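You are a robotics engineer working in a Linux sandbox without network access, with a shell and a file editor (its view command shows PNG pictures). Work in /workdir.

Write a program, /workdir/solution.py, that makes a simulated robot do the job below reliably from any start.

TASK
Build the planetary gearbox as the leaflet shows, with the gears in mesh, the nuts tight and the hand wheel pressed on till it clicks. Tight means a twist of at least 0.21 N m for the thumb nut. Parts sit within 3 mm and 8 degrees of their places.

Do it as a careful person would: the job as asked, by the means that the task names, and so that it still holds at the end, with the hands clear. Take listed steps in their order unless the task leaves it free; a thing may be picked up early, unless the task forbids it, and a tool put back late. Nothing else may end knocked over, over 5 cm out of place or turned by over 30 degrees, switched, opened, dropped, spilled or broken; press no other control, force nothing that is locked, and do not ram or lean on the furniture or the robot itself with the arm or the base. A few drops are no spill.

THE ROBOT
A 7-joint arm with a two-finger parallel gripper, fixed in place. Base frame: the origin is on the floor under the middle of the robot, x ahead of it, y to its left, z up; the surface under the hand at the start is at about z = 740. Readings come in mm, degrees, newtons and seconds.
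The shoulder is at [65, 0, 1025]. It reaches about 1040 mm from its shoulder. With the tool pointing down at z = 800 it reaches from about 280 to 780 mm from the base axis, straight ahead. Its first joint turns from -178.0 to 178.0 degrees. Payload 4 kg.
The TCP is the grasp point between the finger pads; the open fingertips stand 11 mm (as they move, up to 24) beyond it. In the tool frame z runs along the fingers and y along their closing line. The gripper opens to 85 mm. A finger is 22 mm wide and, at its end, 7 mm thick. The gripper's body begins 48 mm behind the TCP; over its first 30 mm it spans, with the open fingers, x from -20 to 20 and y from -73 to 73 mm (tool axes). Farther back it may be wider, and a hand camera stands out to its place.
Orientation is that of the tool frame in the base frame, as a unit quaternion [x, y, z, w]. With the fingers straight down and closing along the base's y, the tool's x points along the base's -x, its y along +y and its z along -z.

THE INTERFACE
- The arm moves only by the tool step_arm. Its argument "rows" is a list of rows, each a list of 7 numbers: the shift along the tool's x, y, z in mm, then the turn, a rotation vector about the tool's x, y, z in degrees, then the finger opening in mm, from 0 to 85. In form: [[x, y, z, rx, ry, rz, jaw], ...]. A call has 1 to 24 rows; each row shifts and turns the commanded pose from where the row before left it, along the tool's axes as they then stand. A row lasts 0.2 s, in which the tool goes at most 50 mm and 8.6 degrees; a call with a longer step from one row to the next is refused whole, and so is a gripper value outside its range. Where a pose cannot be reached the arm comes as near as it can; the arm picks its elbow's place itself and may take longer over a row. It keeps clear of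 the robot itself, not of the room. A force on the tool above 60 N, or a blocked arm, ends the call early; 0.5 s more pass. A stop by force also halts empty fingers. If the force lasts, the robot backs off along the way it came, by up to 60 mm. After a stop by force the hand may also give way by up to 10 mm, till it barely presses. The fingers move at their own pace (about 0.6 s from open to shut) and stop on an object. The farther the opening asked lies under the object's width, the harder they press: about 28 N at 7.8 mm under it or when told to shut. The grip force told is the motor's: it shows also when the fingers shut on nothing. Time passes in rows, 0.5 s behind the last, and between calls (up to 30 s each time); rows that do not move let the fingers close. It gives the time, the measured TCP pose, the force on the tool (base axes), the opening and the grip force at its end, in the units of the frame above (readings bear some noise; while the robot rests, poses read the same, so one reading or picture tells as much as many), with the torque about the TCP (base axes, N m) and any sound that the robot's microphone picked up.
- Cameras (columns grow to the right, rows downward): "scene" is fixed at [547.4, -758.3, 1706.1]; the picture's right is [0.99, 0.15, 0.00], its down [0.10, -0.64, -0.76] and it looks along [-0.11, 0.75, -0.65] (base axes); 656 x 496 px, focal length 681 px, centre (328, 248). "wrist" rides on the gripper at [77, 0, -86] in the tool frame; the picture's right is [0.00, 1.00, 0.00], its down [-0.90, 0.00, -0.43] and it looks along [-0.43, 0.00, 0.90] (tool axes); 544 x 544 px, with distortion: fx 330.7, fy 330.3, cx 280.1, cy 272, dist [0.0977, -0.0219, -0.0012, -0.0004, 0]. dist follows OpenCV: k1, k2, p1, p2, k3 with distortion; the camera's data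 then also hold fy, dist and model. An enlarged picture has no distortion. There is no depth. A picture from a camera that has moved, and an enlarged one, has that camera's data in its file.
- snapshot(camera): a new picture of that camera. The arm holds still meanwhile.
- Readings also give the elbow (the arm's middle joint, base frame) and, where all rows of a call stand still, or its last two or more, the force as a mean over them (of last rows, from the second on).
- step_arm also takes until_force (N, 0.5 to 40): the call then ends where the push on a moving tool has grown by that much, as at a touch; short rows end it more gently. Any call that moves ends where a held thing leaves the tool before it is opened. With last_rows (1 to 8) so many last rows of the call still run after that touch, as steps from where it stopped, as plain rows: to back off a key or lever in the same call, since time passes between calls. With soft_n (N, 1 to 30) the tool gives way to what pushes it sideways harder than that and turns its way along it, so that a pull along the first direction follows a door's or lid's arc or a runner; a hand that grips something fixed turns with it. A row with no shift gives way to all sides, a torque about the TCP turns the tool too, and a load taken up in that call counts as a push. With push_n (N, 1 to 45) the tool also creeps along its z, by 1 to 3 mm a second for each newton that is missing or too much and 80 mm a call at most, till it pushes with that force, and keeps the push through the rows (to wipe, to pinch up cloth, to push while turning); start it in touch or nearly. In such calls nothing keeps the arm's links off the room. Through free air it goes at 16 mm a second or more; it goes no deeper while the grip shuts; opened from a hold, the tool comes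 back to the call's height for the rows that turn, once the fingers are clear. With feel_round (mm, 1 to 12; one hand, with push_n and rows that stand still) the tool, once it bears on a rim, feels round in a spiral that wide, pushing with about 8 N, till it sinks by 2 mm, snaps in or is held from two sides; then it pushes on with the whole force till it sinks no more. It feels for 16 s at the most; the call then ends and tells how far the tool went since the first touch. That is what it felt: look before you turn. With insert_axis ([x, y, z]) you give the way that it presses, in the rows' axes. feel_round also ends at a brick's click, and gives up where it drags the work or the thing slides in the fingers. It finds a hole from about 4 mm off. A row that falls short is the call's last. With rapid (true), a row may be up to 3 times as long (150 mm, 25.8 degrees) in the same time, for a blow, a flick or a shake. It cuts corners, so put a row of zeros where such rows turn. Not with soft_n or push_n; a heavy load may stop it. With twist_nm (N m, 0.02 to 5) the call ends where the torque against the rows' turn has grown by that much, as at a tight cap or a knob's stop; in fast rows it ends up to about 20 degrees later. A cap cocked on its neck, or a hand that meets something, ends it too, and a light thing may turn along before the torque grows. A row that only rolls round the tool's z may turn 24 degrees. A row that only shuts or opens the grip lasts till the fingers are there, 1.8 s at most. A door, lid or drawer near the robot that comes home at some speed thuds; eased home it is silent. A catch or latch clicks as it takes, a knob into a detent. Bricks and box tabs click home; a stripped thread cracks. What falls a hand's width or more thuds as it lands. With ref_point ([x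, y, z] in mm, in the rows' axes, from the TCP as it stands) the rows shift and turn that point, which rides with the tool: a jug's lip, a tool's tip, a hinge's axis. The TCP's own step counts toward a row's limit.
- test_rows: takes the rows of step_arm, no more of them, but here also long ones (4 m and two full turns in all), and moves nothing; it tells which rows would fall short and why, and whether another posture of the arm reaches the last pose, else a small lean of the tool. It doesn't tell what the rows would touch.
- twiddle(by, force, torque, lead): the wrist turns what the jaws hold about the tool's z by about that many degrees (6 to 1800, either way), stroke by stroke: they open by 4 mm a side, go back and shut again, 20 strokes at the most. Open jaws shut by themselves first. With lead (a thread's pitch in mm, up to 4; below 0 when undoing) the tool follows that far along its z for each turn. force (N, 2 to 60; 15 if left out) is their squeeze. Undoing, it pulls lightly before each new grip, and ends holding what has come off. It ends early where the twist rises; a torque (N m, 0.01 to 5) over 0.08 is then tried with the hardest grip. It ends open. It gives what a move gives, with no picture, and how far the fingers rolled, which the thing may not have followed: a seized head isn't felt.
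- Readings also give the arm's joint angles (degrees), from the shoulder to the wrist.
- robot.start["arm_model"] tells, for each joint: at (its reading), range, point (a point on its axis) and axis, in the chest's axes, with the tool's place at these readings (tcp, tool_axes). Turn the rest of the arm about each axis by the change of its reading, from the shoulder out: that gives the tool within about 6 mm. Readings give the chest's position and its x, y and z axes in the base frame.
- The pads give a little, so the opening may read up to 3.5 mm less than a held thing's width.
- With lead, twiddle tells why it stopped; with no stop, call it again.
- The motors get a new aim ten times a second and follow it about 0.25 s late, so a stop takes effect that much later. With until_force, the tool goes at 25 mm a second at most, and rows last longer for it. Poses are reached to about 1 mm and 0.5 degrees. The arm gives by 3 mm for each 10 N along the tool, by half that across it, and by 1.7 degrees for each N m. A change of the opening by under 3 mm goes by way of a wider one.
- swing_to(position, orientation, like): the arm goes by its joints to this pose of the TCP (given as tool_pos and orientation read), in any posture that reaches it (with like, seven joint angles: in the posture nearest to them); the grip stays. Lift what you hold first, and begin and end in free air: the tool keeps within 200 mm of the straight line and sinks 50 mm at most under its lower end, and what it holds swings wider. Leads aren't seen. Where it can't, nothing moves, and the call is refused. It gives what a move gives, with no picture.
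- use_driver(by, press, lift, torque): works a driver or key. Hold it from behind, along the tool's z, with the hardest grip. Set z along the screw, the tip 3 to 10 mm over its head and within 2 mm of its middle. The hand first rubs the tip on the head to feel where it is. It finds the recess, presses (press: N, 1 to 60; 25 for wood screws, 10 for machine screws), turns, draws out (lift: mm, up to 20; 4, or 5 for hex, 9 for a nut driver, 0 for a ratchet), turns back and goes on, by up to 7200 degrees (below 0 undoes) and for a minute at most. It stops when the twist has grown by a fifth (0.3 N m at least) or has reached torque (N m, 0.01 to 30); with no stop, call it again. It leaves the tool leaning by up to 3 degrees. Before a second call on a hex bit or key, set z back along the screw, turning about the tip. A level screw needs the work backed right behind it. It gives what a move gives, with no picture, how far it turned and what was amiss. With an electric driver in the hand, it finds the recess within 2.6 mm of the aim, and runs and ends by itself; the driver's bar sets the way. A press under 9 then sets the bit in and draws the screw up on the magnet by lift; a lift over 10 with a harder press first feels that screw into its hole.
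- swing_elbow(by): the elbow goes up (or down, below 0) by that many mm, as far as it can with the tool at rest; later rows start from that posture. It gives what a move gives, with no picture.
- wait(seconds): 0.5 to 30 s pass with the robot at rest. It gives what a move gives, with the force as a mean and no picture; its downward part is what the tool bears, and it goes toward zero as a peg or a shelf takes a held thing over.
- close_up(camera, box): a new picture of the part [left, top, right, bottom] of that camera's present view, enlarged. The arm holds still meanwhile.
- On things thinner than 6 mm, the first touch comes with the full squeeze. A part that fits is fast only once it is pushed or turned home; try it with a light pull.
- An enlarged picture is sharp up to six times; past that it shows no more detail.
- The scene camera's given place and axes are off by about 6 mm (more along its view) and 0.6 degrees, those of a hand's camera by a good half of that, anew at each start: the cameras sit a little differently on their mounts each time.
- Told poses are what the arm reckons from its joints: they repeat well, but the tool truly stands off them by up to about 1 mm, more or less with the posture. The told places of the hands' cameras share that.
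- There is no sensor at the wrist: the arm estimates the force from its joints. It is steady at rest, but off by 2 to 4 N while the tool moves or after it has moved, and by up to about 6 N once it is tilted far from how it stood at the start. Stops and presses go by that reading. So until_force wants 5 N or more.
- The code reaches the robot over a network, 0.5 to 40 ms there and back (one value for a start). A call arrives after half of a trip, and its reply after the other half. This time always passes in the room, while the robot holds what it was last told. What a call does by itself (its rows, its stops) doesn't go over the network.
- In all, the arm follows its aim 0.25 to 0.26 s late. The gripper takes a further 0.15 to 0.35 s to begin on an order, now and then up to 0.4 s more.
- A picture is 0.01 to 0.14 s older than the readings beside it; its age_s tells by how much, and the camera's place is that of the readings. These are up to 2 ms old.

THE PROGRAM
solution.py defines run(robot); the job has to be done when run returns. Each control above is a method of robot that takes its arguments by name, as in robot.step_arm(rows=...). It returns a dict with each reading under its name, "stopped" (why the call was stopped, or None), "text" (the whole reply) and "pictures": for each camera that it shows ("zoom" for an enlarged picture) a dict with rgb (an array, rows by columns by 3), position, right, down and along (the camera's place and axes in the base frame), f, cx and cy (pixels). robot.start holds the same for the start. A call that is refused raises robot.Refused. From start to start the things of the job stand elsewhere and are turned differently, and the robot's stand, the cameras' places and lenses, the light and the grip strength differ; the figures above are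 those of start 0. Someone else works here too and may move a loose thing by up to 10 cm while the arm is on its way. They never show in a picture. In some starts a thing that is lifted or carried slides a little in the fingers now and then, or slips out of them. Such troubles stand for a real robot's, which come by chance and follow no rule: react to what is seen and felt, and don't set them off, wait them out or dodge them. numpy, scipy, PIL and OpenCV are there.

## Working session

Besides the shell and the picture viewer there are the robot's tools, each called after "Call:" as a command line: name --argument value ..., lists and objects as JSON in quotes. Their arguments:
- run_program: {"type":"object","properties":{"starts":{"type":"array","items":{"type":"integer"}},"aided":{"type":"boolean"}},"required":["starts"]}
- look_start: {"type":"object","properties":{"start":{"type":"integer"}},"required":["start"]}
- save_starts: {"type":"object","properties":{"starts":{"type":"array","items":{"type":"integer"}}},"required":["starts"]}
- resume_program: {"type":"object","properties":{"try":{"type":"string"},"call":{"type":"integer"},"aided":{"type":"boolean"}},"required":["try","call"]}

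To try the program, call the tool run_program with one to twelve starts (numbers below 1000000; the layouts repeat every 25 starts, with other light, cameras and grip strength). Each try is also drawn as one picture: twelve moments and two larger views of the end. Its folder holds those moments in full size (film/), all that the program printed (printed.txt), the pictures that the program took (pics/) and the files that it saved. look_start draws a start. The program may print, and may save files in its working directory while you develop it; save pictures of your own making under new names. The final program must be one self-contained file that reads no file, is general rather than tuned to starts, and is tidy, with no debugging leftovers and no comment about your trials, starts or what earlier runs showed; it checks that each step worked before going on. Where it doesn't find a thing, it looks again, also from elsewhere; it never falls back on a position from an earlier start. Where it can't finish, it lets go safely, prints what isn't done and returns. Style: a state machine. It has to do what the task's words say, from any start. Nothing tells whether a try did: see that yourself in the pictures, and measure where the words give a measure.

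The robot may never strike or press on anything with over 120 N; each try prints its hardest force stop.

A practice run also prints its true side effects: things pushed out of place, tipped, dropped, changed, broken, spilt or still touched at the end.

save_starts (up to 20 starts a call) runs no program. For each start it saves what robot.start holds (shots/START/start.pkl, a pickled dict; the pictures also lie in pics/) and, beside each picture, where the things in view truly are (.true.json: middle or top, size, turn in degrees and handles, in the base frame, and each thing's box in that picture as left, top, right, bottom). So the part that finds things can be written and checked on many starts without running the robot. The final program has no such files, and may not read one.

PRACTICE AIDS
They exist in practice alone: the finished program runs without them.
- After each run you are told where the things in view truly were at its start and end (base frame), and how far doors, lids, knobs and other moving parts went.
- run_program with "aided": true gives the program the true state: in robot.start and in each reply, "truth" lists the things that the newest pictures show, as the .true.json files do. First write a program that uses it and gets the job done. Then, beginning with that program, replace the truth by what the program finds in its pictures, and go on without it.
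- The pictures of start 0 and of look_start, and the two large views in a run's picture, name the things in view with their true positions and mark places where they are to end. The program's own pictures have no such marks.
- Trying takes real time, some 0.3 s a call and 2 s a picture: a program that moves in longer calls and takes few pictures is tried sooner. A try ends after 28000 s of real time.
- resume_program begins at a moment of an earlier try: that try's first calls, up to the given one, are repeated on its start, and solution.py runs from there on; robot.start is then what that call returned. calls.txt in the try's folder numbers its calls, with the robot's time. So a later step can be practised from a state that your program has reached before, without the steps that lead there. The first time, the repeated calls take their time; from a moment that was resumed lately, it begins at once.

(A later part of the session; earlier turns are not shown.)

```bash
cd /workdir && cat src/80_job.py | head -420
```

```text
# ---------------------------------------------------------------- the job


class Job:
    """The state machine. Each state is a method that returns the next one, or None at the end.

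    The plain round for a part is choose, locate, grasp, carry, aim, insert, (screw or press,) check."""

    def __init__(self, robot):
        self.robot = robot
        self.arm = Arm(robot)
        self.eye = Eye(robot, self.arm)
        scene = View(robot.start["pictures"]["scene"])
        self.middle = scene.ground(scene.centre, TABLE)[0]
        self.steps = leaflet_steps()
        self.step = self.steps[0]
        self.bench = self.pilot = None
        self.thing = self.grip = self.load = self.target = self.last_seen = None
        self.overviews, self.inspected, self.leads, self.doubts = [], [], [], []
        self.surveys = self.setbacks = self.jams = 0
        self.fastened = False

    def run(self):
        state = self.survey
        while state is not None:
            state = self.advance(state)
        self.finish()

    def advance(self, state):
        try:
            return state()
        except Slipped as trouble:
            self.last_seen = apply(self.arm.T, self.load.middle())
            return self.setback(trouble, self.look_round)
        except (Blocked, self.robot.Refused) as trouble:
            return self.setback(trouble, self.back_off)

    def setback(self, why, then):
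        """Counts a hitch in the present step and goes on, or gives up after too many."""
        print(f"{self.step.part.name}: {why}")
        self.setbacks += 1
        if self.pilot is not None:
            self.pilot.variety = 6.0 * max(0, self.setbacks - 3)
        return then if self.setbacks < 16 else None

    # ------------------------------------------------------------ looking for parts

    def home(self):
        """Puts the arm high over the table with the elbow up and the wrist unwound."""
        arm = self.arm
        radius, azimuth, z, *turn = arm.coordinates(arm.aim)
        drawn_in = [arm.stance(min(radius, 520), azimuth, height, *turn) for height in (max(z, TABLE + 160), TABLE + 390)]
        arm.move(raised(arm.aim, max(0, TABLE + 130 - z)), *drawn_in, step=45)
        azimuth = arm.bearing(self.middle)[1]
        T = arm.stance(440, azimuth, TABLE + 390)
        arm.control("swing_to", position=T[:3, 3].tolist(), like=[azimuth, 15, 0, 75, 0, 90, 0],
                    orientation=Rotation.from_matrix(T[:3, :3]).as_quat().tolist())

    def untangle(self):
        _, _, swivel, _, forearm, wrist, _ = self.arm.reply["joint angles"]
        if abs(swivel) > 85 or abs(forearm) > 100 or wrist < 0:
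            self.home()

    def survey(self):
        """Looks over the whole table, from other places each time."""
        arm, views = self.arm, []
        self.home()
        azimuth = arm.bearing(self.middle)[1] + (0, 11, -11)[self.surveys % 3]
        inner = (560, 500, 620)[self.surveys % 3]
        self.surveys += 1
        for radius, lean, offsets in ((inner, 8, (-45, -15, 15, 45)), (740, 27, (48, 24, 0, -24, -48))):
            for offset in offsets:
                arm.move(arm.stance(radius, azimuth + offset, TABLE + 340, lean=lean), jaw=85, step=45)
                views.append(self.eye.look())
        arm.move(arm.stance(520, azimuth - 40, TABLE + 300), step=45)
        self.overviews, self.inspected = views, []
        return self.calibrate if self.bench is None else self.take_stock

    def calibrate(self):
        """Measures the plate and how the camera sits on the hand, from pictures all round the plate."""
        tint = table_tint(self.overviews)
        plan = Plan(self.overviews, tint, self.middle)
        if plan.plate() is None:
            return self.setback("base plate not found", self.survey)
        bench, views = Bench(plan, tint, plan.plate()), []
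        pilot = Pilot(self.arm, self.eye, bench)
        radius, azimuth = self.arm.bearing(bench.plate[:3, 3])
        for roll, back, height in ((-110, 15, 150), (-55, 70, 175), (0, 15, 135), (55, 70, 175), (110, 15, 150)):
            pilot.travel(self.arm.stance(radius, azimuth, TABLE + height, roll) @ pose(-back))
            views.append(self.eye.close_up(apply(bench.plate, PLATE.skin)))
        turns = [bench.plate @ pose(z=z, yaw=quarter + yaw)
                 for z in (-6, 0, 6) for quarter in range(0, 360, 90) for yaw in range(-3, 4)]
        rough, _ = search(views[2], PLATE, turns, 15, 1.2)
        mount, bench.plate, quality = hand_eye(views, PLATE, placed(rough, bench.plate[:3, 3]))
        if quality < 0.65:
            return self.setback("base plate not recognised", self.survey)
        self.eye.mount, self.bench, self.pilot = mount, bench, pilot
        return self.take_stock

    def take_stock(self):
        self.bench.loose = []
        for view in self.overviews:
            view.T = view.told @ self.eye.mount
            self.bench.update(view)
        return self.inspect

    def inspect(self):
        """Takes a nearer look at whatever the survey could not make out."""
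        strangers = [stranger for view in self.overviews for stranger in self.bench.strangers(view)]
        spots = [spot for _, spot in strangers if all(np.linalg.norm(spot - done) > 50 for done in self.inspected)]
        if not spots or len(self.inspected) > 8:
            self.leads = strangers
            return self.choose
        self.inspected.append(spots[0])
        self.pilot.travel(self.pilot.lookout(spots[0], 300))
        self.bench.update(self.eye.look())
        return self.inspect

    def choose(self):
        """Takes up the next kind of part, and pairs parts with seats so that the ways are short."""
        bench, left = self.bench, [step for step in self.steps if not step.done]
        if not left:
            return None
        self.step, self.target = left[0], bench.plate @ left[0].seat
        steps = [step for step in left if step.part is self.step.part]
        things = [thing for thing in bench.loose if thing.part is self.step.part]
        if not things:
            return self.seek
        ways = np.array([[apart(thing.T, bench.plate @ step.seat) - 2000 * min(thing.quality, 0.4)
                          for thing in things] for step in steps])
        step, thing = min(zip(*linear_sum_assignment(ways)), key=lambda pair: ways[pair])
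        self.step, self.target, self.thing = steps[step], bench.plate @ steps[step].seat, things[thing]
        return self.locate

    def measure(self, thing, reach):
        """Fits a loose thing in a close-up and gives the fit's quality."""
        shape, middle = thing.part.shape, thing.middle()
        view, others = self.eye.close_up(thing.points()), self.bench.built()
        turns = np.arange(-6, 6.1, 1.5) if shape.period or not thing.standing() else [0]
        T, _ = search(view, shape, [pose(*middle, yaw) @ pose(*-middle) @ thing.T for yaw in turns], reach, 0.4, others)
        thing.T, thing.quality = refine([view], shape, T, reaches=(0.8, 0.5, 0.3), others=others)
        return thing.quality

    def mislaid(self, thing, why):
        """Strikes a thing off the list, to look for it anew."""
        self.bench.loose = [other for other in self.bench.loose if other is not thing]
        self.last_seen = thing.middle()
        return self.setback(why, self.look_round)

    def locate(self):
        """Looks at the chosen part from nearby; it may have been moved since it was seen."""
        old = self.thing
        self.untangle()
        self.pilot.travel(self.pilot.lookout(old.middle(), 200 + old.part.shape.radius * 0.8))
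        seen = [thing for thing in self.bench.update(self.eye.look()) if thing.part is old.part]
        self.thing = min(seen, key=lambda thing: apart(thing.T, old.T), default=old)
        if old in self.bench.loose:
            self.thing = old
        elif self.thing is old:
            return self.mislaid(old, "no longer where it was")
        if self.measure(self.thing, 4) < (0.68 if old.part is NUT else 0.5):
            self.bench.loose.remove(self.thing)
            self.leads.insert(0, (old.part.paint, self.thing.middle()))
            return self.setback("not seen standing there", self.seek)
        return self.grasp

    def look_round(self):
        """Looks for a part round the place where it was last known to be."""
        bench, part, spot = self.bench, self.step.part, self.last_seen
        self.untangle()
        self.pilot.travel(self.pilot.lookout(np.r_[spot[:2], TABLE], 330))
        view, known = self.eye.look(), [thing.T for thing in bench.loose]
        for thing in bench.update(view):
            if thing.part is part and all(apart(thing.T, T) > 8 for T in known):
                self.thing = thing
                return self.locate
        self.leads = sorted(bench.strangers(view), key=lambda lead: np.linalg.norm(lead[1] - spot)) + [(part.paint, spot)]
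        if bench.off_plate(spot) < 60:
            quarters = apply(bench.plate, around([[50, 50, PLATE_TOP]], 4))
            self.leads += [(part.paint, at) for at in sorted(quarters, key=lambda at: np.linalg.norm(at - spot))]
        return self.seek

    def seek(self):
        """Searches at the next lead for the wanted part, in whatever pose it may have come to rest."""
        bench, part, views = self.bench, self.step.part, []
        spot = next((spot for paint, spot in self.leads if paint == part.paint), None)
        if spot is None:
            self.setbacks += 3
            return self.setback("not in sight", self.survey)
        self.leads = [lead for lead in self.leads if lead[0] != part.paint or math.dist(lead[1][:2], spot[:2]) > 25]
        spot = np.r_[spot[:2], TABLE + (30 if bench.off_plate(spot) < 0 else 10)]
        for side in (-90, 0, 90):
            self.pilot.travel(self.pilot.lookout(spot, 230 + part.shape.size / 2, side))
            views.append(self.eye.close_up(spot + SIDES * (55 + part.shape.size)))
        others = bench.built() + [thing.body() for thing in bench.loose]
        self.thing = find_fallen(views, [bench.masks(view)[part.paint] for view in views], part, spot, 65, others)
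        if self.thing.quality < 0.55:
            return self.seek
        if self.seated(self.thing) and (self.fastened or part not in (NUT, WHEEL)):
            return self.accept
        bench.loose.append(self.thing)
        return self.grasp

    # ------------------------------------------------------------ handling

    def grasp(self):
        arm, thing = self.arm, self.thing
        grip = self.grip = self.pilot.grip(thing)
        if grip is None:
            return self.mislaid(thing, "no room for the fingers")
        gap = thing.points()[:, 2].max() + 14 - Hand(grip.opening).lowest(thing.T @ grip.tool)
        self.pilot.travel(raised(thing.T @ grip.tool, gap), grip.opening)
        if self.measure(thing, 3) < 0.42:
            return self.mislaid(thing, "not under the hand")
        goal = thing.T @ grip.tool
        arm.glide(raised(goal, gap - 8))
        if arm.move(goal, step=5, until_force=8) and arm.T[2, 3] > goal[2, 3] + 2:
            return self.mislaid(thing, "the fingers met something")
        if not arm.pinch(grip.width):
            arm.set_jaw(grip.opening)
            return self.mislaid(thing, "not between the fingers")
        self.bench.loose.remove(thing)
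        self.load = Thing(thing.part, inv(grip.tool))
        if self.threaded(thing) and grip.fits:
            self.match_turn(self.target)
            return self.insert
        arm.move(raised(arm.aim, 12), step=6)
        return self.carry if grip.fits else self.set_down

    def look_at_load(self):
        """Measures how the load sits in the fingers; says whether it could."""
        view = self.eye.close_up(apply(self.arm.T, self.load.points()), margin=24)
        load = find_held(view, paints(view, self.bench.tint)[self.load.part.paint], self.load)
        if load.quality > 0.55:
            self.load = load
        return load.quality > 0.55

    def let_go(self):
        self.arm.set_jaw(self.grip.width + 9)
        self.arm.move(raised(self.arm.aim, 30), step=10)

    def set_down(self):
        """Puts the load on the table, as nearly upright as the grip allows, to take it anew."""
        arm = self.arm
        place = self.pilot.free_place(self.load, self.grip.rest)
        if place is None:
            return self.setback("no free place on the table", None)
        self.pilot.carry(place @ inv(self.load.T), self.load)
        if self.look_at_load():
            arm.glide(raised(place, 30) @ inv(self.load.T), raised(place, 8) @ inv(self.load.T), step=15)
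        arm.feel(place[2, 3] - (arm.aim @ self.load.T)[2, 3] - 5, 6, step=1.5)
        self.thing = Thing(self.load.part, place)
        self.let_go()
        self.setbacks += 1
        if self.grip.tilt > 45:
            self.leads.insert(0, (self.load.part.paint, self.thing.middle()))
            return self.seek
        self.thing.T = pose(*self.thing.middle()[:2], TABLE, yaw_of(place))
        self.bench.loose.append(self.thing)
        return self.locate

    def back_off(self):
        """Frees the hand after a move that did not go as planned."""
        self.arm.move(raised(self.arm.aim, 40), step=10)
        if self.arm.held:
            return self.set_down
        self.home()
        return self.survey if self.bench is None else self.choose

    # ------------------------------------------------------------ fitting

    def carry(self):
        """Brings the load over its seat."""
        target = self.pilot.fitting_pose(self.target, self.load)
        if target is None:
            return self.setback("no room for the hand at its seat", self.set_down)
        self.target = target
        self.pilot.carry(target @ inv(self.load.T), self.load)
        return self.aim

    def refit(self, view, thing, others, sigma, turns=(0,), reach=2.0):
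        """Measures a part on the plate anew; says whether it could."""
        shape, others = thing.part.shape, self.bench.built(but=thing) + others
        T, _ = search(view, shape, [thing.T @ pose(yaw=yaw) for yaw in turns], reach, 0.4, others)
        T, quality = refine([view], shape, T, sigma, reaches=(0.8, 0.5, 0.3), others=others)
        if quality > 0.48:
            thing.T = T
        return quality > 0.48

    def find_seat(self):
        """The present step's seat as the camera sees it from here; the gears' seats go with the carrier's turn."""
        bench, step = self.bench, self.step
        view = self.eye.close_up(apply(bench.plate, PLATE.skin))
        held = [(step.part.shape, view.tool @ self.load.T)]
        plate, quality = refine([view], PLATE, bench.plate, (1, 1, 0.7, 0, 0, 0.2), others=bench.built()[1:] + held)
        if quality > 0.5:
            for thing in bench.fitted:
                thing.T = plate @ inv(bench.plate) @ thing.T
            bench.plate = plate
        if step.part not in (BUSH, PLANET, SUN):
            return bench.plate @ step.seat
        carrier = bench.fitted[0]
        view = self.eye.close_up(carrier.points(), margin=30)
        self.refit(view, carrier, held, (0.4, 0.4, 0, 0, 0, 3), np.arange(-12, 12.1, 1), 0.4)
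        turn = wrap(yaw_of(inv(bench.plate) @ carrier.T), 120)
        if step.part is SUN:
            return bench.plate @ step.seat @ pose(yaw=4 * turn)
        frame = pose(*carrier.T[:2, 3], bench.plate[2, 3], yaw_of(bench.plate) + turn)
        return frame @ step.seat @ pose(yaw=-3 * turn)

    def match_turn(self, seat):
        """Aims at that one of the seat's like poses which is nearest to how the load is turned."""
        turn, period = yaw_of(inv(seat) @ self.arm.aim @ self.load.T), self.step.part.shape.period
        self.target = seat @ pose(yaw=round(turn / period) * period if period else turn)

    def aim(self):
        """Sees load and seat from the same place, so that the arm's own errors drop out, and lines them up."""
        arm, depth = self.arm, self.step.depth
        if not self.look_at_load():
            return self.setback("not recognised in the fingers", self.set_down)
        if self.step.part is NUT and (np.hypot(*self.load.T[:2, 3]) > 1.8 or tilt_of(DOWN @ self.load.T) > 3):
            return self.setback("off the middle of the fingers", self.set_down)
        self.match_turn(self.find_seat())
        goal = self.target @ inv(self.load.T)
        if self.pilot.fitting_room(goal, self.load) == 0:
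            return self.setback("has shifted in the fingers", self.carry)
        arm.glide(raised(goal, max(self.height(), depth + 12)), raised(goal, depth + 10), step=15)
        return self.insert

    def height(self):
        """How far the load stands above its seat."""
        return float((self.arm.T @ self.load.T)[2, 3] - self.target[2, 3])

    def insert(self):
        """Lowers the load onto its seat by feel."""
        arm, step = self.arm, self.step
        arm.move(raised(self.target, -2) @ inv(self.load.T), step=2.5, until_force=9, free=False)
        if step.part in (NUT, WHEEL) and self.height() < step.depth + 2:
            return self.screw if step.part is NUT else self.press
        for force in (12, 15):
            if 2 < self.height() < step.depth - 2:
                arm.feel(-self.height() - 2, force)
        if self.height() < 2:
            self.let_go()
            return self.check
        arm.move(raised(arm.aim, max(5, step.depth + 10 - self.height())), step=5, free=False)
        self.jams += 1
        return self.setback("stuck above its seat", self.carry if self.jams % 2 else self.set_down)

    def screw(self):
        """Runs the nut down its stud and tightens it as far as the grip allows."""
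        arm = self.arm
        if self.fastened:
            arm.screw(-540, 0.4)
        self.fastened = any(arm.screw(900, 0.15) for _ in range(4))
        if self.fastened and not any(arm.screw(45, torque) for torque in (0.31, 0.27, 0.24, 0.22, 0.21, 0.21)):
            self.doubts.append("a thumb nut may not be tight")
        arm.move(raised(arm.aim, 30), step=10)
        return self.check

    def press(self):
        """Pushes the wheel with the shut fingertips, harder each time, until it clicks."""
        arm = self.arm
        top = self.target[2, 3] + self.height() + WHEEL.shape.height
        self.let_go()
        upright = arm.stance(*arm.coordinates(arm.aim)[:4])
        arm.glide(placed(upright, [*self.target[:2, 3], top + fingertip(8) + 8]), jaw=8)
        arm.set_jaw(8, free=True)
        for force in (10, 14, 20, 28, 38):
            arm.feel(-20, force, step=1.0)
            arm.rest()
            self.fastened = "snap" in arm.heard or "click" in arm.heard
            if self.fastened:
                break
        arm.move(raised(arm.aim, 30), step=10)
        return self.check

    def threaded(self, thing):
        """Whether a thing is on the pin or stud of the present seat, at whatever height."""
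        offset, period = inv(self.target) @ thing.T, thing.part.shape.period
        astride = thing.part not in (RING, BRIDGE) or abs(wrap(yaw_of(offset), period)) < 2
        return astride and np.hypot(*offset[:2, 3]) < 2.6 and tilt_of(offset) < 7 and offset[2, 3] < self.step.depth

    def seated(self, thing):
        return self.threaded(thing) and abs(thing.T[2, 3] - self.target[2, 3]) < 2.6

    def check(self):
        """Looks whether the part sits on its seat."""
        arm, part = self.arm, self.step.part
        self.thing = Thing(part, self.target)
        arm.move(self.pilot.above(arm.aim))
        arm.move(arm.aim @ pose(-20), jaw=85)
        seen = self.refit(self.eye.close_up(self.thing.points()), self.thing, [], (1, 1, 2, 0, 0, 3))
        if not seen or not self.seated(self.thing):
            return self.mislaid(self.thing, "not seen on its seat")
        if part in (NUT, WHEEL) and not self.fastened:
            return self.mislaid(self.thing, "not fast")
        return self.accept

    def accept(self):
        self.bench.fitted.append(self.thing)
        self.step.done, self.fastened, self.arm.heard = True, False, ""
        self.setbacks = self.jams = self.pilot.variety = 0
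        return self.choose

    def finish(self):
        """Puts down whatever is still held, takes the hand away and reports."""
        if self.arm.held:
            self.advance(self.set_down)
        self.advance(self.withdraw)
        left = [step.part.name for step in self.steps if not step.done] + self.doubts
        print("not done: " + ", ".join(left) if left else "the gearbox is built")

    def withdraw(self):
        arm = self.arm
        if arm.held:
            arm.feel(TABLE - arm.aim[2, 3], 6)
            self.let_go()
```

```bash
cd /workdir && tail -8 src/80_job.py; cat src/70_bench.py src/55_hunt.py
```

```text
            arm.feel(TABLE - arm.aim[2, 3], 6)
            self.let_go()
        radius, azimuth, z, *turn = arm.coordinates(arm.aim)
        arm.move(raised(arm.aim, max(0, TABLE + 130 - z)), arm.stance(min(radius, 480), azimuth, TABLE + 260, *turn))


def run(robot):
    Job(robot).run()


# ---------------------------------------------------------------- the work place


class Step:
    """One part to fit: its seat in the plate's frame, and how far above that it meets its pin or stud."""

    def __init__(self, part, radius, angle, z, entry):
        self.part, self.depth = part, entry - z
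        self.seat = pose(yaw=angle) @ pose(radius, 0, z)
        self.done = False


def leaflet_steps():
    return [Step(CARRIER, 0, 0, CARRIER_SEAT, 34),
            *(Step(BUSH, PIN_CIRCLE, angle, GEAR_SEAT, 50) for angle in PINS),
            Step(RING, 0, 60, GEAR_SEAT, STUD_TOP),
            *(Step(PLANET, PIN_CIRCLE, angle, GEAR_SEAT, 51) for angle in PINS),
            Step(SUN, 0, 15, GEAR_SEAT, 37),
            *(Step(SPACER, STUD_CIRCLE, angle, 37.5, STUD_TOP) for angle in STUDS),
            Step(BRIDGE, 0, 60, 57.5, STUD_TOP),
            *(Step(NUT, STUD_CIRCLE, angle, 66.5, STUD_TOP) for angle in STUDS),
            Step(WHEEL, 0, 0, 77.8, 88)]


class Bench:
    """What is known of the table and the things on it."""

    def __init__(self, plan, tint, plate):
        self.plan, self.tint, self.plate = plan, tint, plate
        self.loose, self.fitted = [], []
        self.boards, self.board_points = [], np.zeros((0, 3))
        foot = plan.leaflet(plate)
        if foot is not None:
            *board, self.board_points = leaflet_board(*foot)
            self.boards = [tuple(board)]

    def built(self, but=None):
        """(shape, pose) of the plate and the parts already on it."""
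        return [(PLATE, self.plate)] + [thing.body() for thing in self.fitted if thing is not but]

    def obstacles(self, but=None):
        deck = np.array(list(itertools.product(range(-96, 97, 12), range(-96, 97, 12), [PLATE_TOP - 2])))
        things = [thing.points() for thing in self.loose + self.fitted if thing is not but]
        return np.concatenate([self.board_points, apply(self.plate, np.r_[PLATE.skin, deck]), *things])

    def off_plate(self, spot):
        """How far a spot lies outside the plate's edge."""
        return float(np.abs(apply(inv(self.plate), spot)[:2]).max()) - 100

    def in_the_open(self, spot):
        """Whether a spot is on the table and not under the leaflet."""
        return self.plan.inside(spot) > 8 and not len(near(self.board_points, spot, 14))

    def masks(self, view):
        """A picture's colour masks, with the grey one cleared of the floor and of thin fringes."""
        masks = paints(view, self.tint)
        masks["grey"] = grown(grown(masks["grey"] & self.plan.top_in(view), -1), 1)
        return masks

    def strangers(self, view):
        """(paint, spot) of the patches on the table that no known thing accounts for."""
        masks, things, found = self.masks(view), self.loose + self.fitted, []
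        for paint in sorted({part.paint for part in PARTS}):
            alike = [thing.body() for thing in things if paint in (thing.part.paint, "grey")]
            known = covered(view, self.boards + alike + [(PLATE, self.plate)] * (paint == "grey"), 4)
            spots = blobs(view, masks[paint] & ~known, (200 if paint == "grey" else 70, 12000))
            found += [(paint, spot) for spot in spots if self.in_the_open(spot)]
        return found

    def update(self, view):
        """Brings the list of loose things in line with a picture; returns those that it shows."""
        masks = self.masks(view)
        seen = spot_things(view, masks, self.built() + self.boards)
        seen = [thing for thing in seen if self.in_the_open(thing.middle())]

        def gone(old):
            if any(old.part is new.part and apart(old.T, new.T) < 15 + old.part.shape.radius for new in seen):
                return True
            points = old.points()
            if not view.unblocked(points, self.boards).all() or unit(view.T[:3, 3] - old.middle())[2] < 0.6:
                return False
            column, row = np.round(view.project(points)).astype(int).T
            return masks[old.part.paint][row, column].mean() < 0.08

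        self.loose = [old for old in self.loose if not gone(old)] + seen
        return seen


# ---------------------------------------------------------------- planning


class Grip:
    """A way to hold a part, and the tilt at which the hand can then put it on the table."""

    def __init__(self, part, pinch, tool, opening, tilt):
        self.tool, self.width, self.opening, self.tilt = tool, pinch.width, opening, tilt
        self.fits = pinch in part.pinches and np.allclose(tool, pinch.tool(0))
        tipped = twist([0, 0, 0, *unit(np.cross([0, 0, 1], tool[:3, 2])) * tilt]) @ pose(*-part.shape.middle)
        self.rest = raised(tipped, -apply(tipped, part.shape.skin)[:, 2].min())


class Pilot:
    """Chooses poses and ways for the hand that it can reach and that keep it clear of things."""

    CRUISE, CARRY = TABLE + 103.0, TABLE + 40.0

    def __init__(self, arm, eye, bench):
        self.arm, self.eye, self.bench = arm, eye, bench
        self.random, self.variety = np.random.default_rng(0), 0.0

    def whim(self):
        """A random cost, so that a choice that has failed is not made over and over."""
        return self.random.uniform(0, self.variety)

    def above(self, T):
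        """The pose raised until the hand passes over everything but the leaflet."""
        return raised(T, max(0.0, self.CRUISE - Hand(0).lowest(T)))

    def afloat(self, T, load, points):
        """The pose at the least height at which hand and load are well clear of the points."""
        hand, middle = Hand(self.arm.width), apply(T, load.middle())
        needed = near(points, middle, load.part.shape.size + 22)[:, 2].max(initial=0) + 18
        T = raised(T, max(needed, self.CARRY) - min(hand.lowest(T), apply(T, load.points())[:, 2].min()))
        while hand.clearance(T, points) < 10:
            T = raised(T, 8)
        return T

    def crossing(self, goal, stride, load=None):
        """Poses that lead from high over the tool to high over the goal, bent round the leaflet where need be."""
        arm, hand, board = self.arm, Hand(85), self.bench.board_points
        start, end = arm.coordinates(self.above(arm.aim)), arm.coordinates(self.above(goal))
        wound = arm.reply["joint angles"][6]
        start[3] = wound + wrap(start[3] - wound)
        shares = np.linspace(0, 1, math.ceil(max(np.abs(end - start) / [stride, stride / 10, 40, 7, 7, 7]) + 1.01))
        bends = np.minimum(1, 4 * np.minimum(shares, 1 - shares))

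        def room(T):
            brushes = load is not None and len(near(board, apply(T, load.middle()), load.part.shape.size + 15))
            return 0.0 if brushes else hand.clearance(T, board)

        ways = []
        for inward, upward in ((0, 0), (60, 0), (120, 0), (200, 0), (120, 120), (120, 240)):
            line = start + np.outer(shares, end - start) + np.outer(bends, [-inward, 0, upward, 0, 0, 0])
            way = [arm.stance(*point) for point in line]
            ways.append((min(map(room, way[1:-1]), default=40.0), way))
            if ways[-1][0] > 15:
                break
        return max(ways, key=lambda way: way[0])[1]

    def travel(self, goal, jaw=85):
        """Takes the empty hand up, across and down to the goal."""
        way = self.crossing(goal, 40)
        if jaw > self.arm.jaw + 3 and way[0][2, 3] > self.arm.aim[2, 3] + 5:
            self.arm.glide(way[0], step=45)
        self.arm.glide(*way, goal, jaw=jaw, step=45)

    def carry(self, goal, load):
        """Brings the load over the goal, at an easy pace and no higher than need be."""
        points = self.bench.obstacles()
        way = [self.afloat(T, load, points) for T in self.crossing(goal, 20, load)]
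        heights = [max(T[2, 3] for T in way[max(0, k - 1):k + 2]) for k in range(len(way))]
        self.arm.glide(*(raised(T, z - T[2, 3]) for T, z in zip(way, heights)), way[-1], step=26)

    def lookout(self, spot, distance, side=None):
        """A pose from which the camera has the spot in free view: from above, or aslant from a side (degrees)."""
        radius, azimuth = self.arm.bearing(spot)
        sighted = apply(self.eye.told, distance * unit(np.array([0, -0.25 * (side is None), 1])))
        options = []
        for roll, lean in itertools.product((0, -45, 45, -90, 90, -130, 130), range(-10, 60, 5)):
            T = self.arm.stance(radius, azimuth, 0, roll, lean)
            T = self.above(placed(T, spot - T[:3, :3] @ sighted))
            cost = abs(lean) + (abs(roll) / 10 if side is None else abs(roll - side) / 2) + self.whim()
            cost += 3 * max(0, 30 - Hand(85).clearance(T, self.bench.board_points)) + 200 * self.arm.strain(T)
            options.append((cost, T))
        return min(options, key=lambda option: option[0])[1]

    def holds_on(self, thing):
        """(cost, end, pinch, lean, tilt) of the ways to come at a thing; those that need no regrip are cheapest."""
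        part, holds = thing.part, []
        ends = [thing.T, thing.T @ part.shape.flip] if part.reversible and not thing.standing() else [thing.T]
        for end, pinch in itertools.product(ends, (*part.pinches, *part.makeshifts)):
            frame, whim = end @ pinch.T, self.whim() + 120 * (pinch not in part.pinches)
            for lean in range(-176, 177, 4):
                back = np.array([-math.sin(math.radians(lean)), 0, math.cos(math.radians(lean))])
                slant, askew = np.degrees(np.arccos(np.clip([frame[2, :3] @ back, pinch.T[2, :3] @ back], -1, 1)))
                for tilt in (0, 12, 24, 90, 180):
                    if max(slant, abs(askew - tilt)) < 57 and (tilt == 0 or askew > 36):
                        cost = slant / 2 + 1.5 * max(slant, abs(askew - tilt)) + 25 * (askew > 1) + 3 * tilt
                        holds.append((cost + 120 * abs(frame[2, 1]) * (askew > 1) + whim, end, pinch, lean, tilt))
        return sorted(holds, key=lambda hold: hold[0])

    def grip(self, thing):
        """The best grip on a loose thing, or None. A reversible thing is labelled anew if that suits better."""
        arm, part = self.arm, thing.part
        points, own = near(self.bench.obstacles(but=thing), thing.middle(), 300), thing.points()
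        floor = TABLE + PLATE_TOP * (self.bench.off_plate(thing.middle()) < 0)
        least, best = math.inf, None
        for cost, end, pinch, lean, tilt in self.holds_on(thing):
            if cost > least:
                break
            depths, rises = ((9, 6, 3, 0, -3), (0, 4, -3, 8, -6)) if lean else ((9,), (0, 4, 8))
            for depth, rise, spare in itertools.product(depths, rises, (16, 8, 5)):
                tool = pinch.tool(lean, depth, rise)
                T, hand, shut = end @ tool, Hand(pinch.width + spare), Hand(pinch.width + 2)
                roll, _, cant = arm.coordinates(T)[3:]
                total = cost + abs(roll) / 15 + abs(cant) / 4 + 2 * abs(rise) + (9 - depth) / 2 + 250 / spare ** 2
                if total > least or min(hand.lowest(T), shut.lowest(T)) < floor + 0.7 or pinch.hold(tool) < 6:
                    continue
                if arm.strain(T) or arm.strain(self.above(T)):
                    break
                grip = Grip(part, pinch, tool, pinch.width + spare, tilt)
                if shut.lowest(grip.rest @ tool) < 0.3 or shut.clearance(T, own) == 0 and part is not RING:
                    continue
                room = hand.descent(T, points)
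                total += 2 * max(0, 12 - room) + 30 * max(0, 3 - room)
                if total < least and room > 0.5 and hand.descent(T, own) > 1:
                    least, best, thing.T = total, grip, end
        return best

    def fitting_room(self, T, load):
        """How much room the hand has at a tool pose on the plate; 0 if it is out of reach."""
        if self.arm.strain(T) or self.arm.strain(raised(T, 80)):
            return 0.0
        return Hand(self.arm.held + 9).descent(T, near(self.bench.obstacles(), apply(T, load.middle()), 260))

    def fitting_pose(self, seat, load):
        """Which of the part's like poses on a seat suits the hand best, or None."""
        options = []
        for turn in range(0, 360, load.part.shape.period or 10):
            T = seat @ pose(yaw=turn) @ inv(load.T)
            room, aside = self.fitting_room(T, load), apart(T @ pose(70), self.bench.plate)
            if room > 0.5:
                cost = 10 * max(0, 6 - room) + aside / 10 + (self.arm.coordinates(T)[3] / 40) ** 2
                options.append((cost + self.whim(), turn))
        return seat @ pose(yaw=min(options)[1]) if options else None

    def free_place(self, load, rest):
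        """A pose for the load on a free bit of table within easy reach, or None. `rest` is how it is to lie there."""
        bench, arm = self.bench, self.arm
        points, hand, here = bench.obstacles(), Hand(arm.held + 16), apply(arm.aim, load.middle())
        spots = []
        for radius, azimuth in itertools.product(range(400, 661, 20), arm.bearing(here)[1] + np.arange(-80, 81, 2.5)):
            spot = np.r_[arm.shoulder[:2] + polar(radius, azimuth), TABLE]
            room = min(np.linalg.norm((points[::3] - spot)[:, :2], axis=1).min(), bench.plan.inside(spot) - 25,
                       *(apart(pose(*spot), thing.T) - thing.part.shape.radius for thing in bench.loose),
                       bench.off_plate(spot)) - load.part.shape.radius
            if room > 15:
                spots.append((np.linalg.norm(spot - here) + 10 * max(0, 50 - room) + 10 * self.whim(), spot))
        for _, spot in sorted(spots, key=lambda option: option[0])[:150]:
            turns = []
            for turn in range(0, 360, 10):
                place = pose(*spot, turn) @ rest
                T = place @ inv(load.T)
                if not arm.strain(T) and not arm.strain(self.above(T)) and hand.descent(T, points) > 8:
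                    outward = place[:2, 2] @ unit(spot[:2] - arm.shoulder[:2])
                    swing = np.abs(arm.coordinates(T) - arm.coordinates(arm.aim))[3:].sum()
                    turns.append((swing + abs(arm.coordinates(T)[3]) + 400 * max(0, outward), turn))
            if turns:
                return pose(*spot, min(turns)[1]) @ rest
        return None


# ---------------------------------------------------------------- parts in any pose


def novelty(view, others):
    """Mask of the pixels that lie off the edges of the other bodies."""
    novel = np.ones(view.size[::-1], np.uint8)
    for shape, T in others:
        width = round(0.8 * view.pixels_per_mm(T[:3, 3]))
        for pixel in np.round(view.project(apply(T, view.edges(shape, T, others)[0]))).astype(int).tolist():
            cv2.circle(novel, pixel, width, 0, cv2.FILLED)
    return novel


def clues(view, novel, paint, blur):
    """A picture's novel edges and, as a third layer, the nearness of a paint, spread over `blur` pixels."""
    nearness = cv2.GaussianBlur(grown(paint, blur).astype(np.float32), (0, 0), blur)
    return np.dstack([view.field(blur, novel), nearness])


def support(view, layers, shape, poses):
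    """How well a close-up's clues bear out each of many poses."""
    local = (inv(view.T) @ poses).astype(np.float32)
    turns, shifts = local[:, :3, :3].transpose(0, 2, 1), local[:, None, :3, 3]
    eyes = -(shifts @ local[:, :3, :3])[:, 0] - shape.middle
    sides, which = np.unique(np.argmax(eyes @ SIDES.T, axis=1), return_inverse=True)
    sights = np.array([shape.sight(side) for side in sides])[which]
    points, tangents = sights[:, 0] @ turns + shifts, sights[:, 1] @ turns
    xy = points[..., :2] / np.maximum(points[..., 2:], 1)
    ax, ay = np.moveaxis(tangents[..., :2] - xy * tangents[..., 2:], 2, 0)
    found = sample(layers, xy * view.f + view.centre)
    edges = (found[..., 0] * (ay * ay - ax * ax) - found[..., 1] * 2 * ax * ay) / (ax * ax + ay * ay + 1e-6)
    return (np.clip(edges, -0.2, 1) + found[..., 2]).mean(1)


def overlap(shape, poses, others):
    """For each pose, the share of the shape that would be inside the table or the other bodies."""
    points = shape.bulk @ poses[:, :3, :3].transpose(0, 2, 1) + poses[:, None, :3, 3]
    inside = [other.holds(apply(inv(T), points)) for other, T in others]
    return np.any([points[..., 2] < TABLE - 1, *inside], axis=0).mean(1)


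def hunt(views, paints, shape, poses, others, blurs):
    """Climbs from many guessed poses to those that fit the close-ups and their paint masks best."""
    random, kept = np.random.default_rng(0), 240
    novels, middle = [novelty(view, others) for view in views], np.median(poses[:, :3, 3], axis=0)
    for blur in blurs:
        layers = [clues(view, novel, paint, blur * view.pixels_per_mm(middle))
                  for view, novel, paint in zip(views, novels, paints)]

        def scores(many):
            return np.concatenate([np.mean([support(*clue, shape, some) for clue in zip(views, layers)], axis=0)
                                   - overlap(shape, some, others)
                                   for some in np.array_split(many, len(many) // 2000 + 1)])

        poses, kept = poses[np.argsort(-scores(poses))[:kept]], max(kept // 2, 16)
        for spread in (1.0, 1.0, 0.7, 0.7, 0.4):
            steps = random.normal(0, spread * blur, (len(poses), 12, 6)) * np.repeat([0.7, 45 / shape.size], 3)
            steps[:, 0] = 0
            brood = poses[:, None] @ pose(*shape.middle) @ twist(steps) @ pose(*-shape.middle)
            merit = scores(brood.reshape(-1, 4, 4)).reshape(len(poses), -1)
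            poses = brood[np.arange(len(poses)), merit.argmax(1)][np.argsort(-merit.max(1))]
    return poses[:2]


def fallen_poses(views, paints, shape, spot, reach, count=60000):
    """Guesses at how a dropped part lies near a spot, each touching a place where the pictures show its paint."""
    random = np.random.default_rng(count)
    places = random.uniform([-reach, -reach, 0], [reach, reach, 100], (30000, 8, 3)) + [*spot[:2], TABLE]
    votes = sum(sample(paint.astype(np.float32), view.project(places)) for view, paint in zip(views, paints))
    weights = (30.0 ** votes).ravel().astype(float)
    places = random.choice(places.reshape(-1, 3), count, p=weights / weights.sum())
    tilts = np.abs(random.normal(0, 14, count))
    if shape.radius < 30:
        tilts = np.where(random.random(count) < 0.5, random.uniform(0, 180, count), random.choice([0, 90, 90, 180], count))
    poses = np.tile(np.eye(4), (count, 1, 1))
    spins = random.uniform(0, 360, (2, count))
    poses[:, :3, :3] = Rotation.from_euler("zyz", np.c_[spins[0], tilts, spins[1]], degrees=True).as_matrix()
    poses[:, :3, 3] = places - (poses[:, :3, :3] @ random.choice(shape.skin, count)[..., None])[..., 0]
    return poses


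def find_fallen(views, paints, part, spot, reach, others):
    """The part in whatever pose fits best near a spot, from close-ups taken on several sides."""
    shape = part.shape
    guesses = fallen_poses(views, paints, shape, spot, reach)
    poses = hunt(views, paints, shape, guesses, others, np.geomspace(1.8 + shape.size / 30, 0.5, 5))
    things = [Thing(part, *refine(views, shape, T, (3, 3, 3, 8, 8, 8), others=others))
              for T in (*poses, poses[0] @ shape.flip, poses[0] @ pose(z=4) @ shape.flip)]
    thing = max(things, key=lambda thing: thing.quality)
    if part.reversible and tilt_of(thing.T) > 90:
        thing.T = thing.T @ shape.flip
    if not shape.period:
        thing.T = thing.T @ pose(yaw=math.degrees(math.atan2(thing.T[2, 1], thing.T[2, 0])))
    return thing


def find_held(view, paint, load):
    """The load as it now sits in the fingers, in the tool's frame; it may have slid, tipped or spun."""
    shape, pads = load.part.shape, view.tool @ pose(z=18)
    options = dict(sigma=(2, 2, 0.6, 0.7, 0.7, 3), pivot=pads, reaches=(1.0, 0.7, 0.5, 0.3, 0.25))
    T, quality = refine([view], shape, search(view, shape, [view.tool @ load.T], 2, 0.3)[0], **options)
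    if quality < 0.85 or np.linalg.norm(T[:3, 3] - (view.tool @ load.T)[:3, 3]) > 1:
        random = np.random.default_rng(0)
        slides = random.normal(0, [1.5, 0.5, 6, 1.5, 5, 1], (8000, 6)) * random.uniform(0, 1.6, (8000, 1))
        spins = random.uniform(-1, 1, (8000, 6)) * [0, 0, 0, 0, 0, 15 * (shape.radius < 30)]
        guesses = pads @ twist(slides) @ inv(pads) @ view.tool @ load.T @ twist(spins)
        for guess in hunt([view], [paint], shape, guesses, [], (0.9, 0.5, 0.3)):
            other, merit = refine([view], shape, guess, **options)
            if merit > quality + 0.08:
                T, quality = other, merit
    return Thing(load.part, inv(view.tool) @ T, quality)
```

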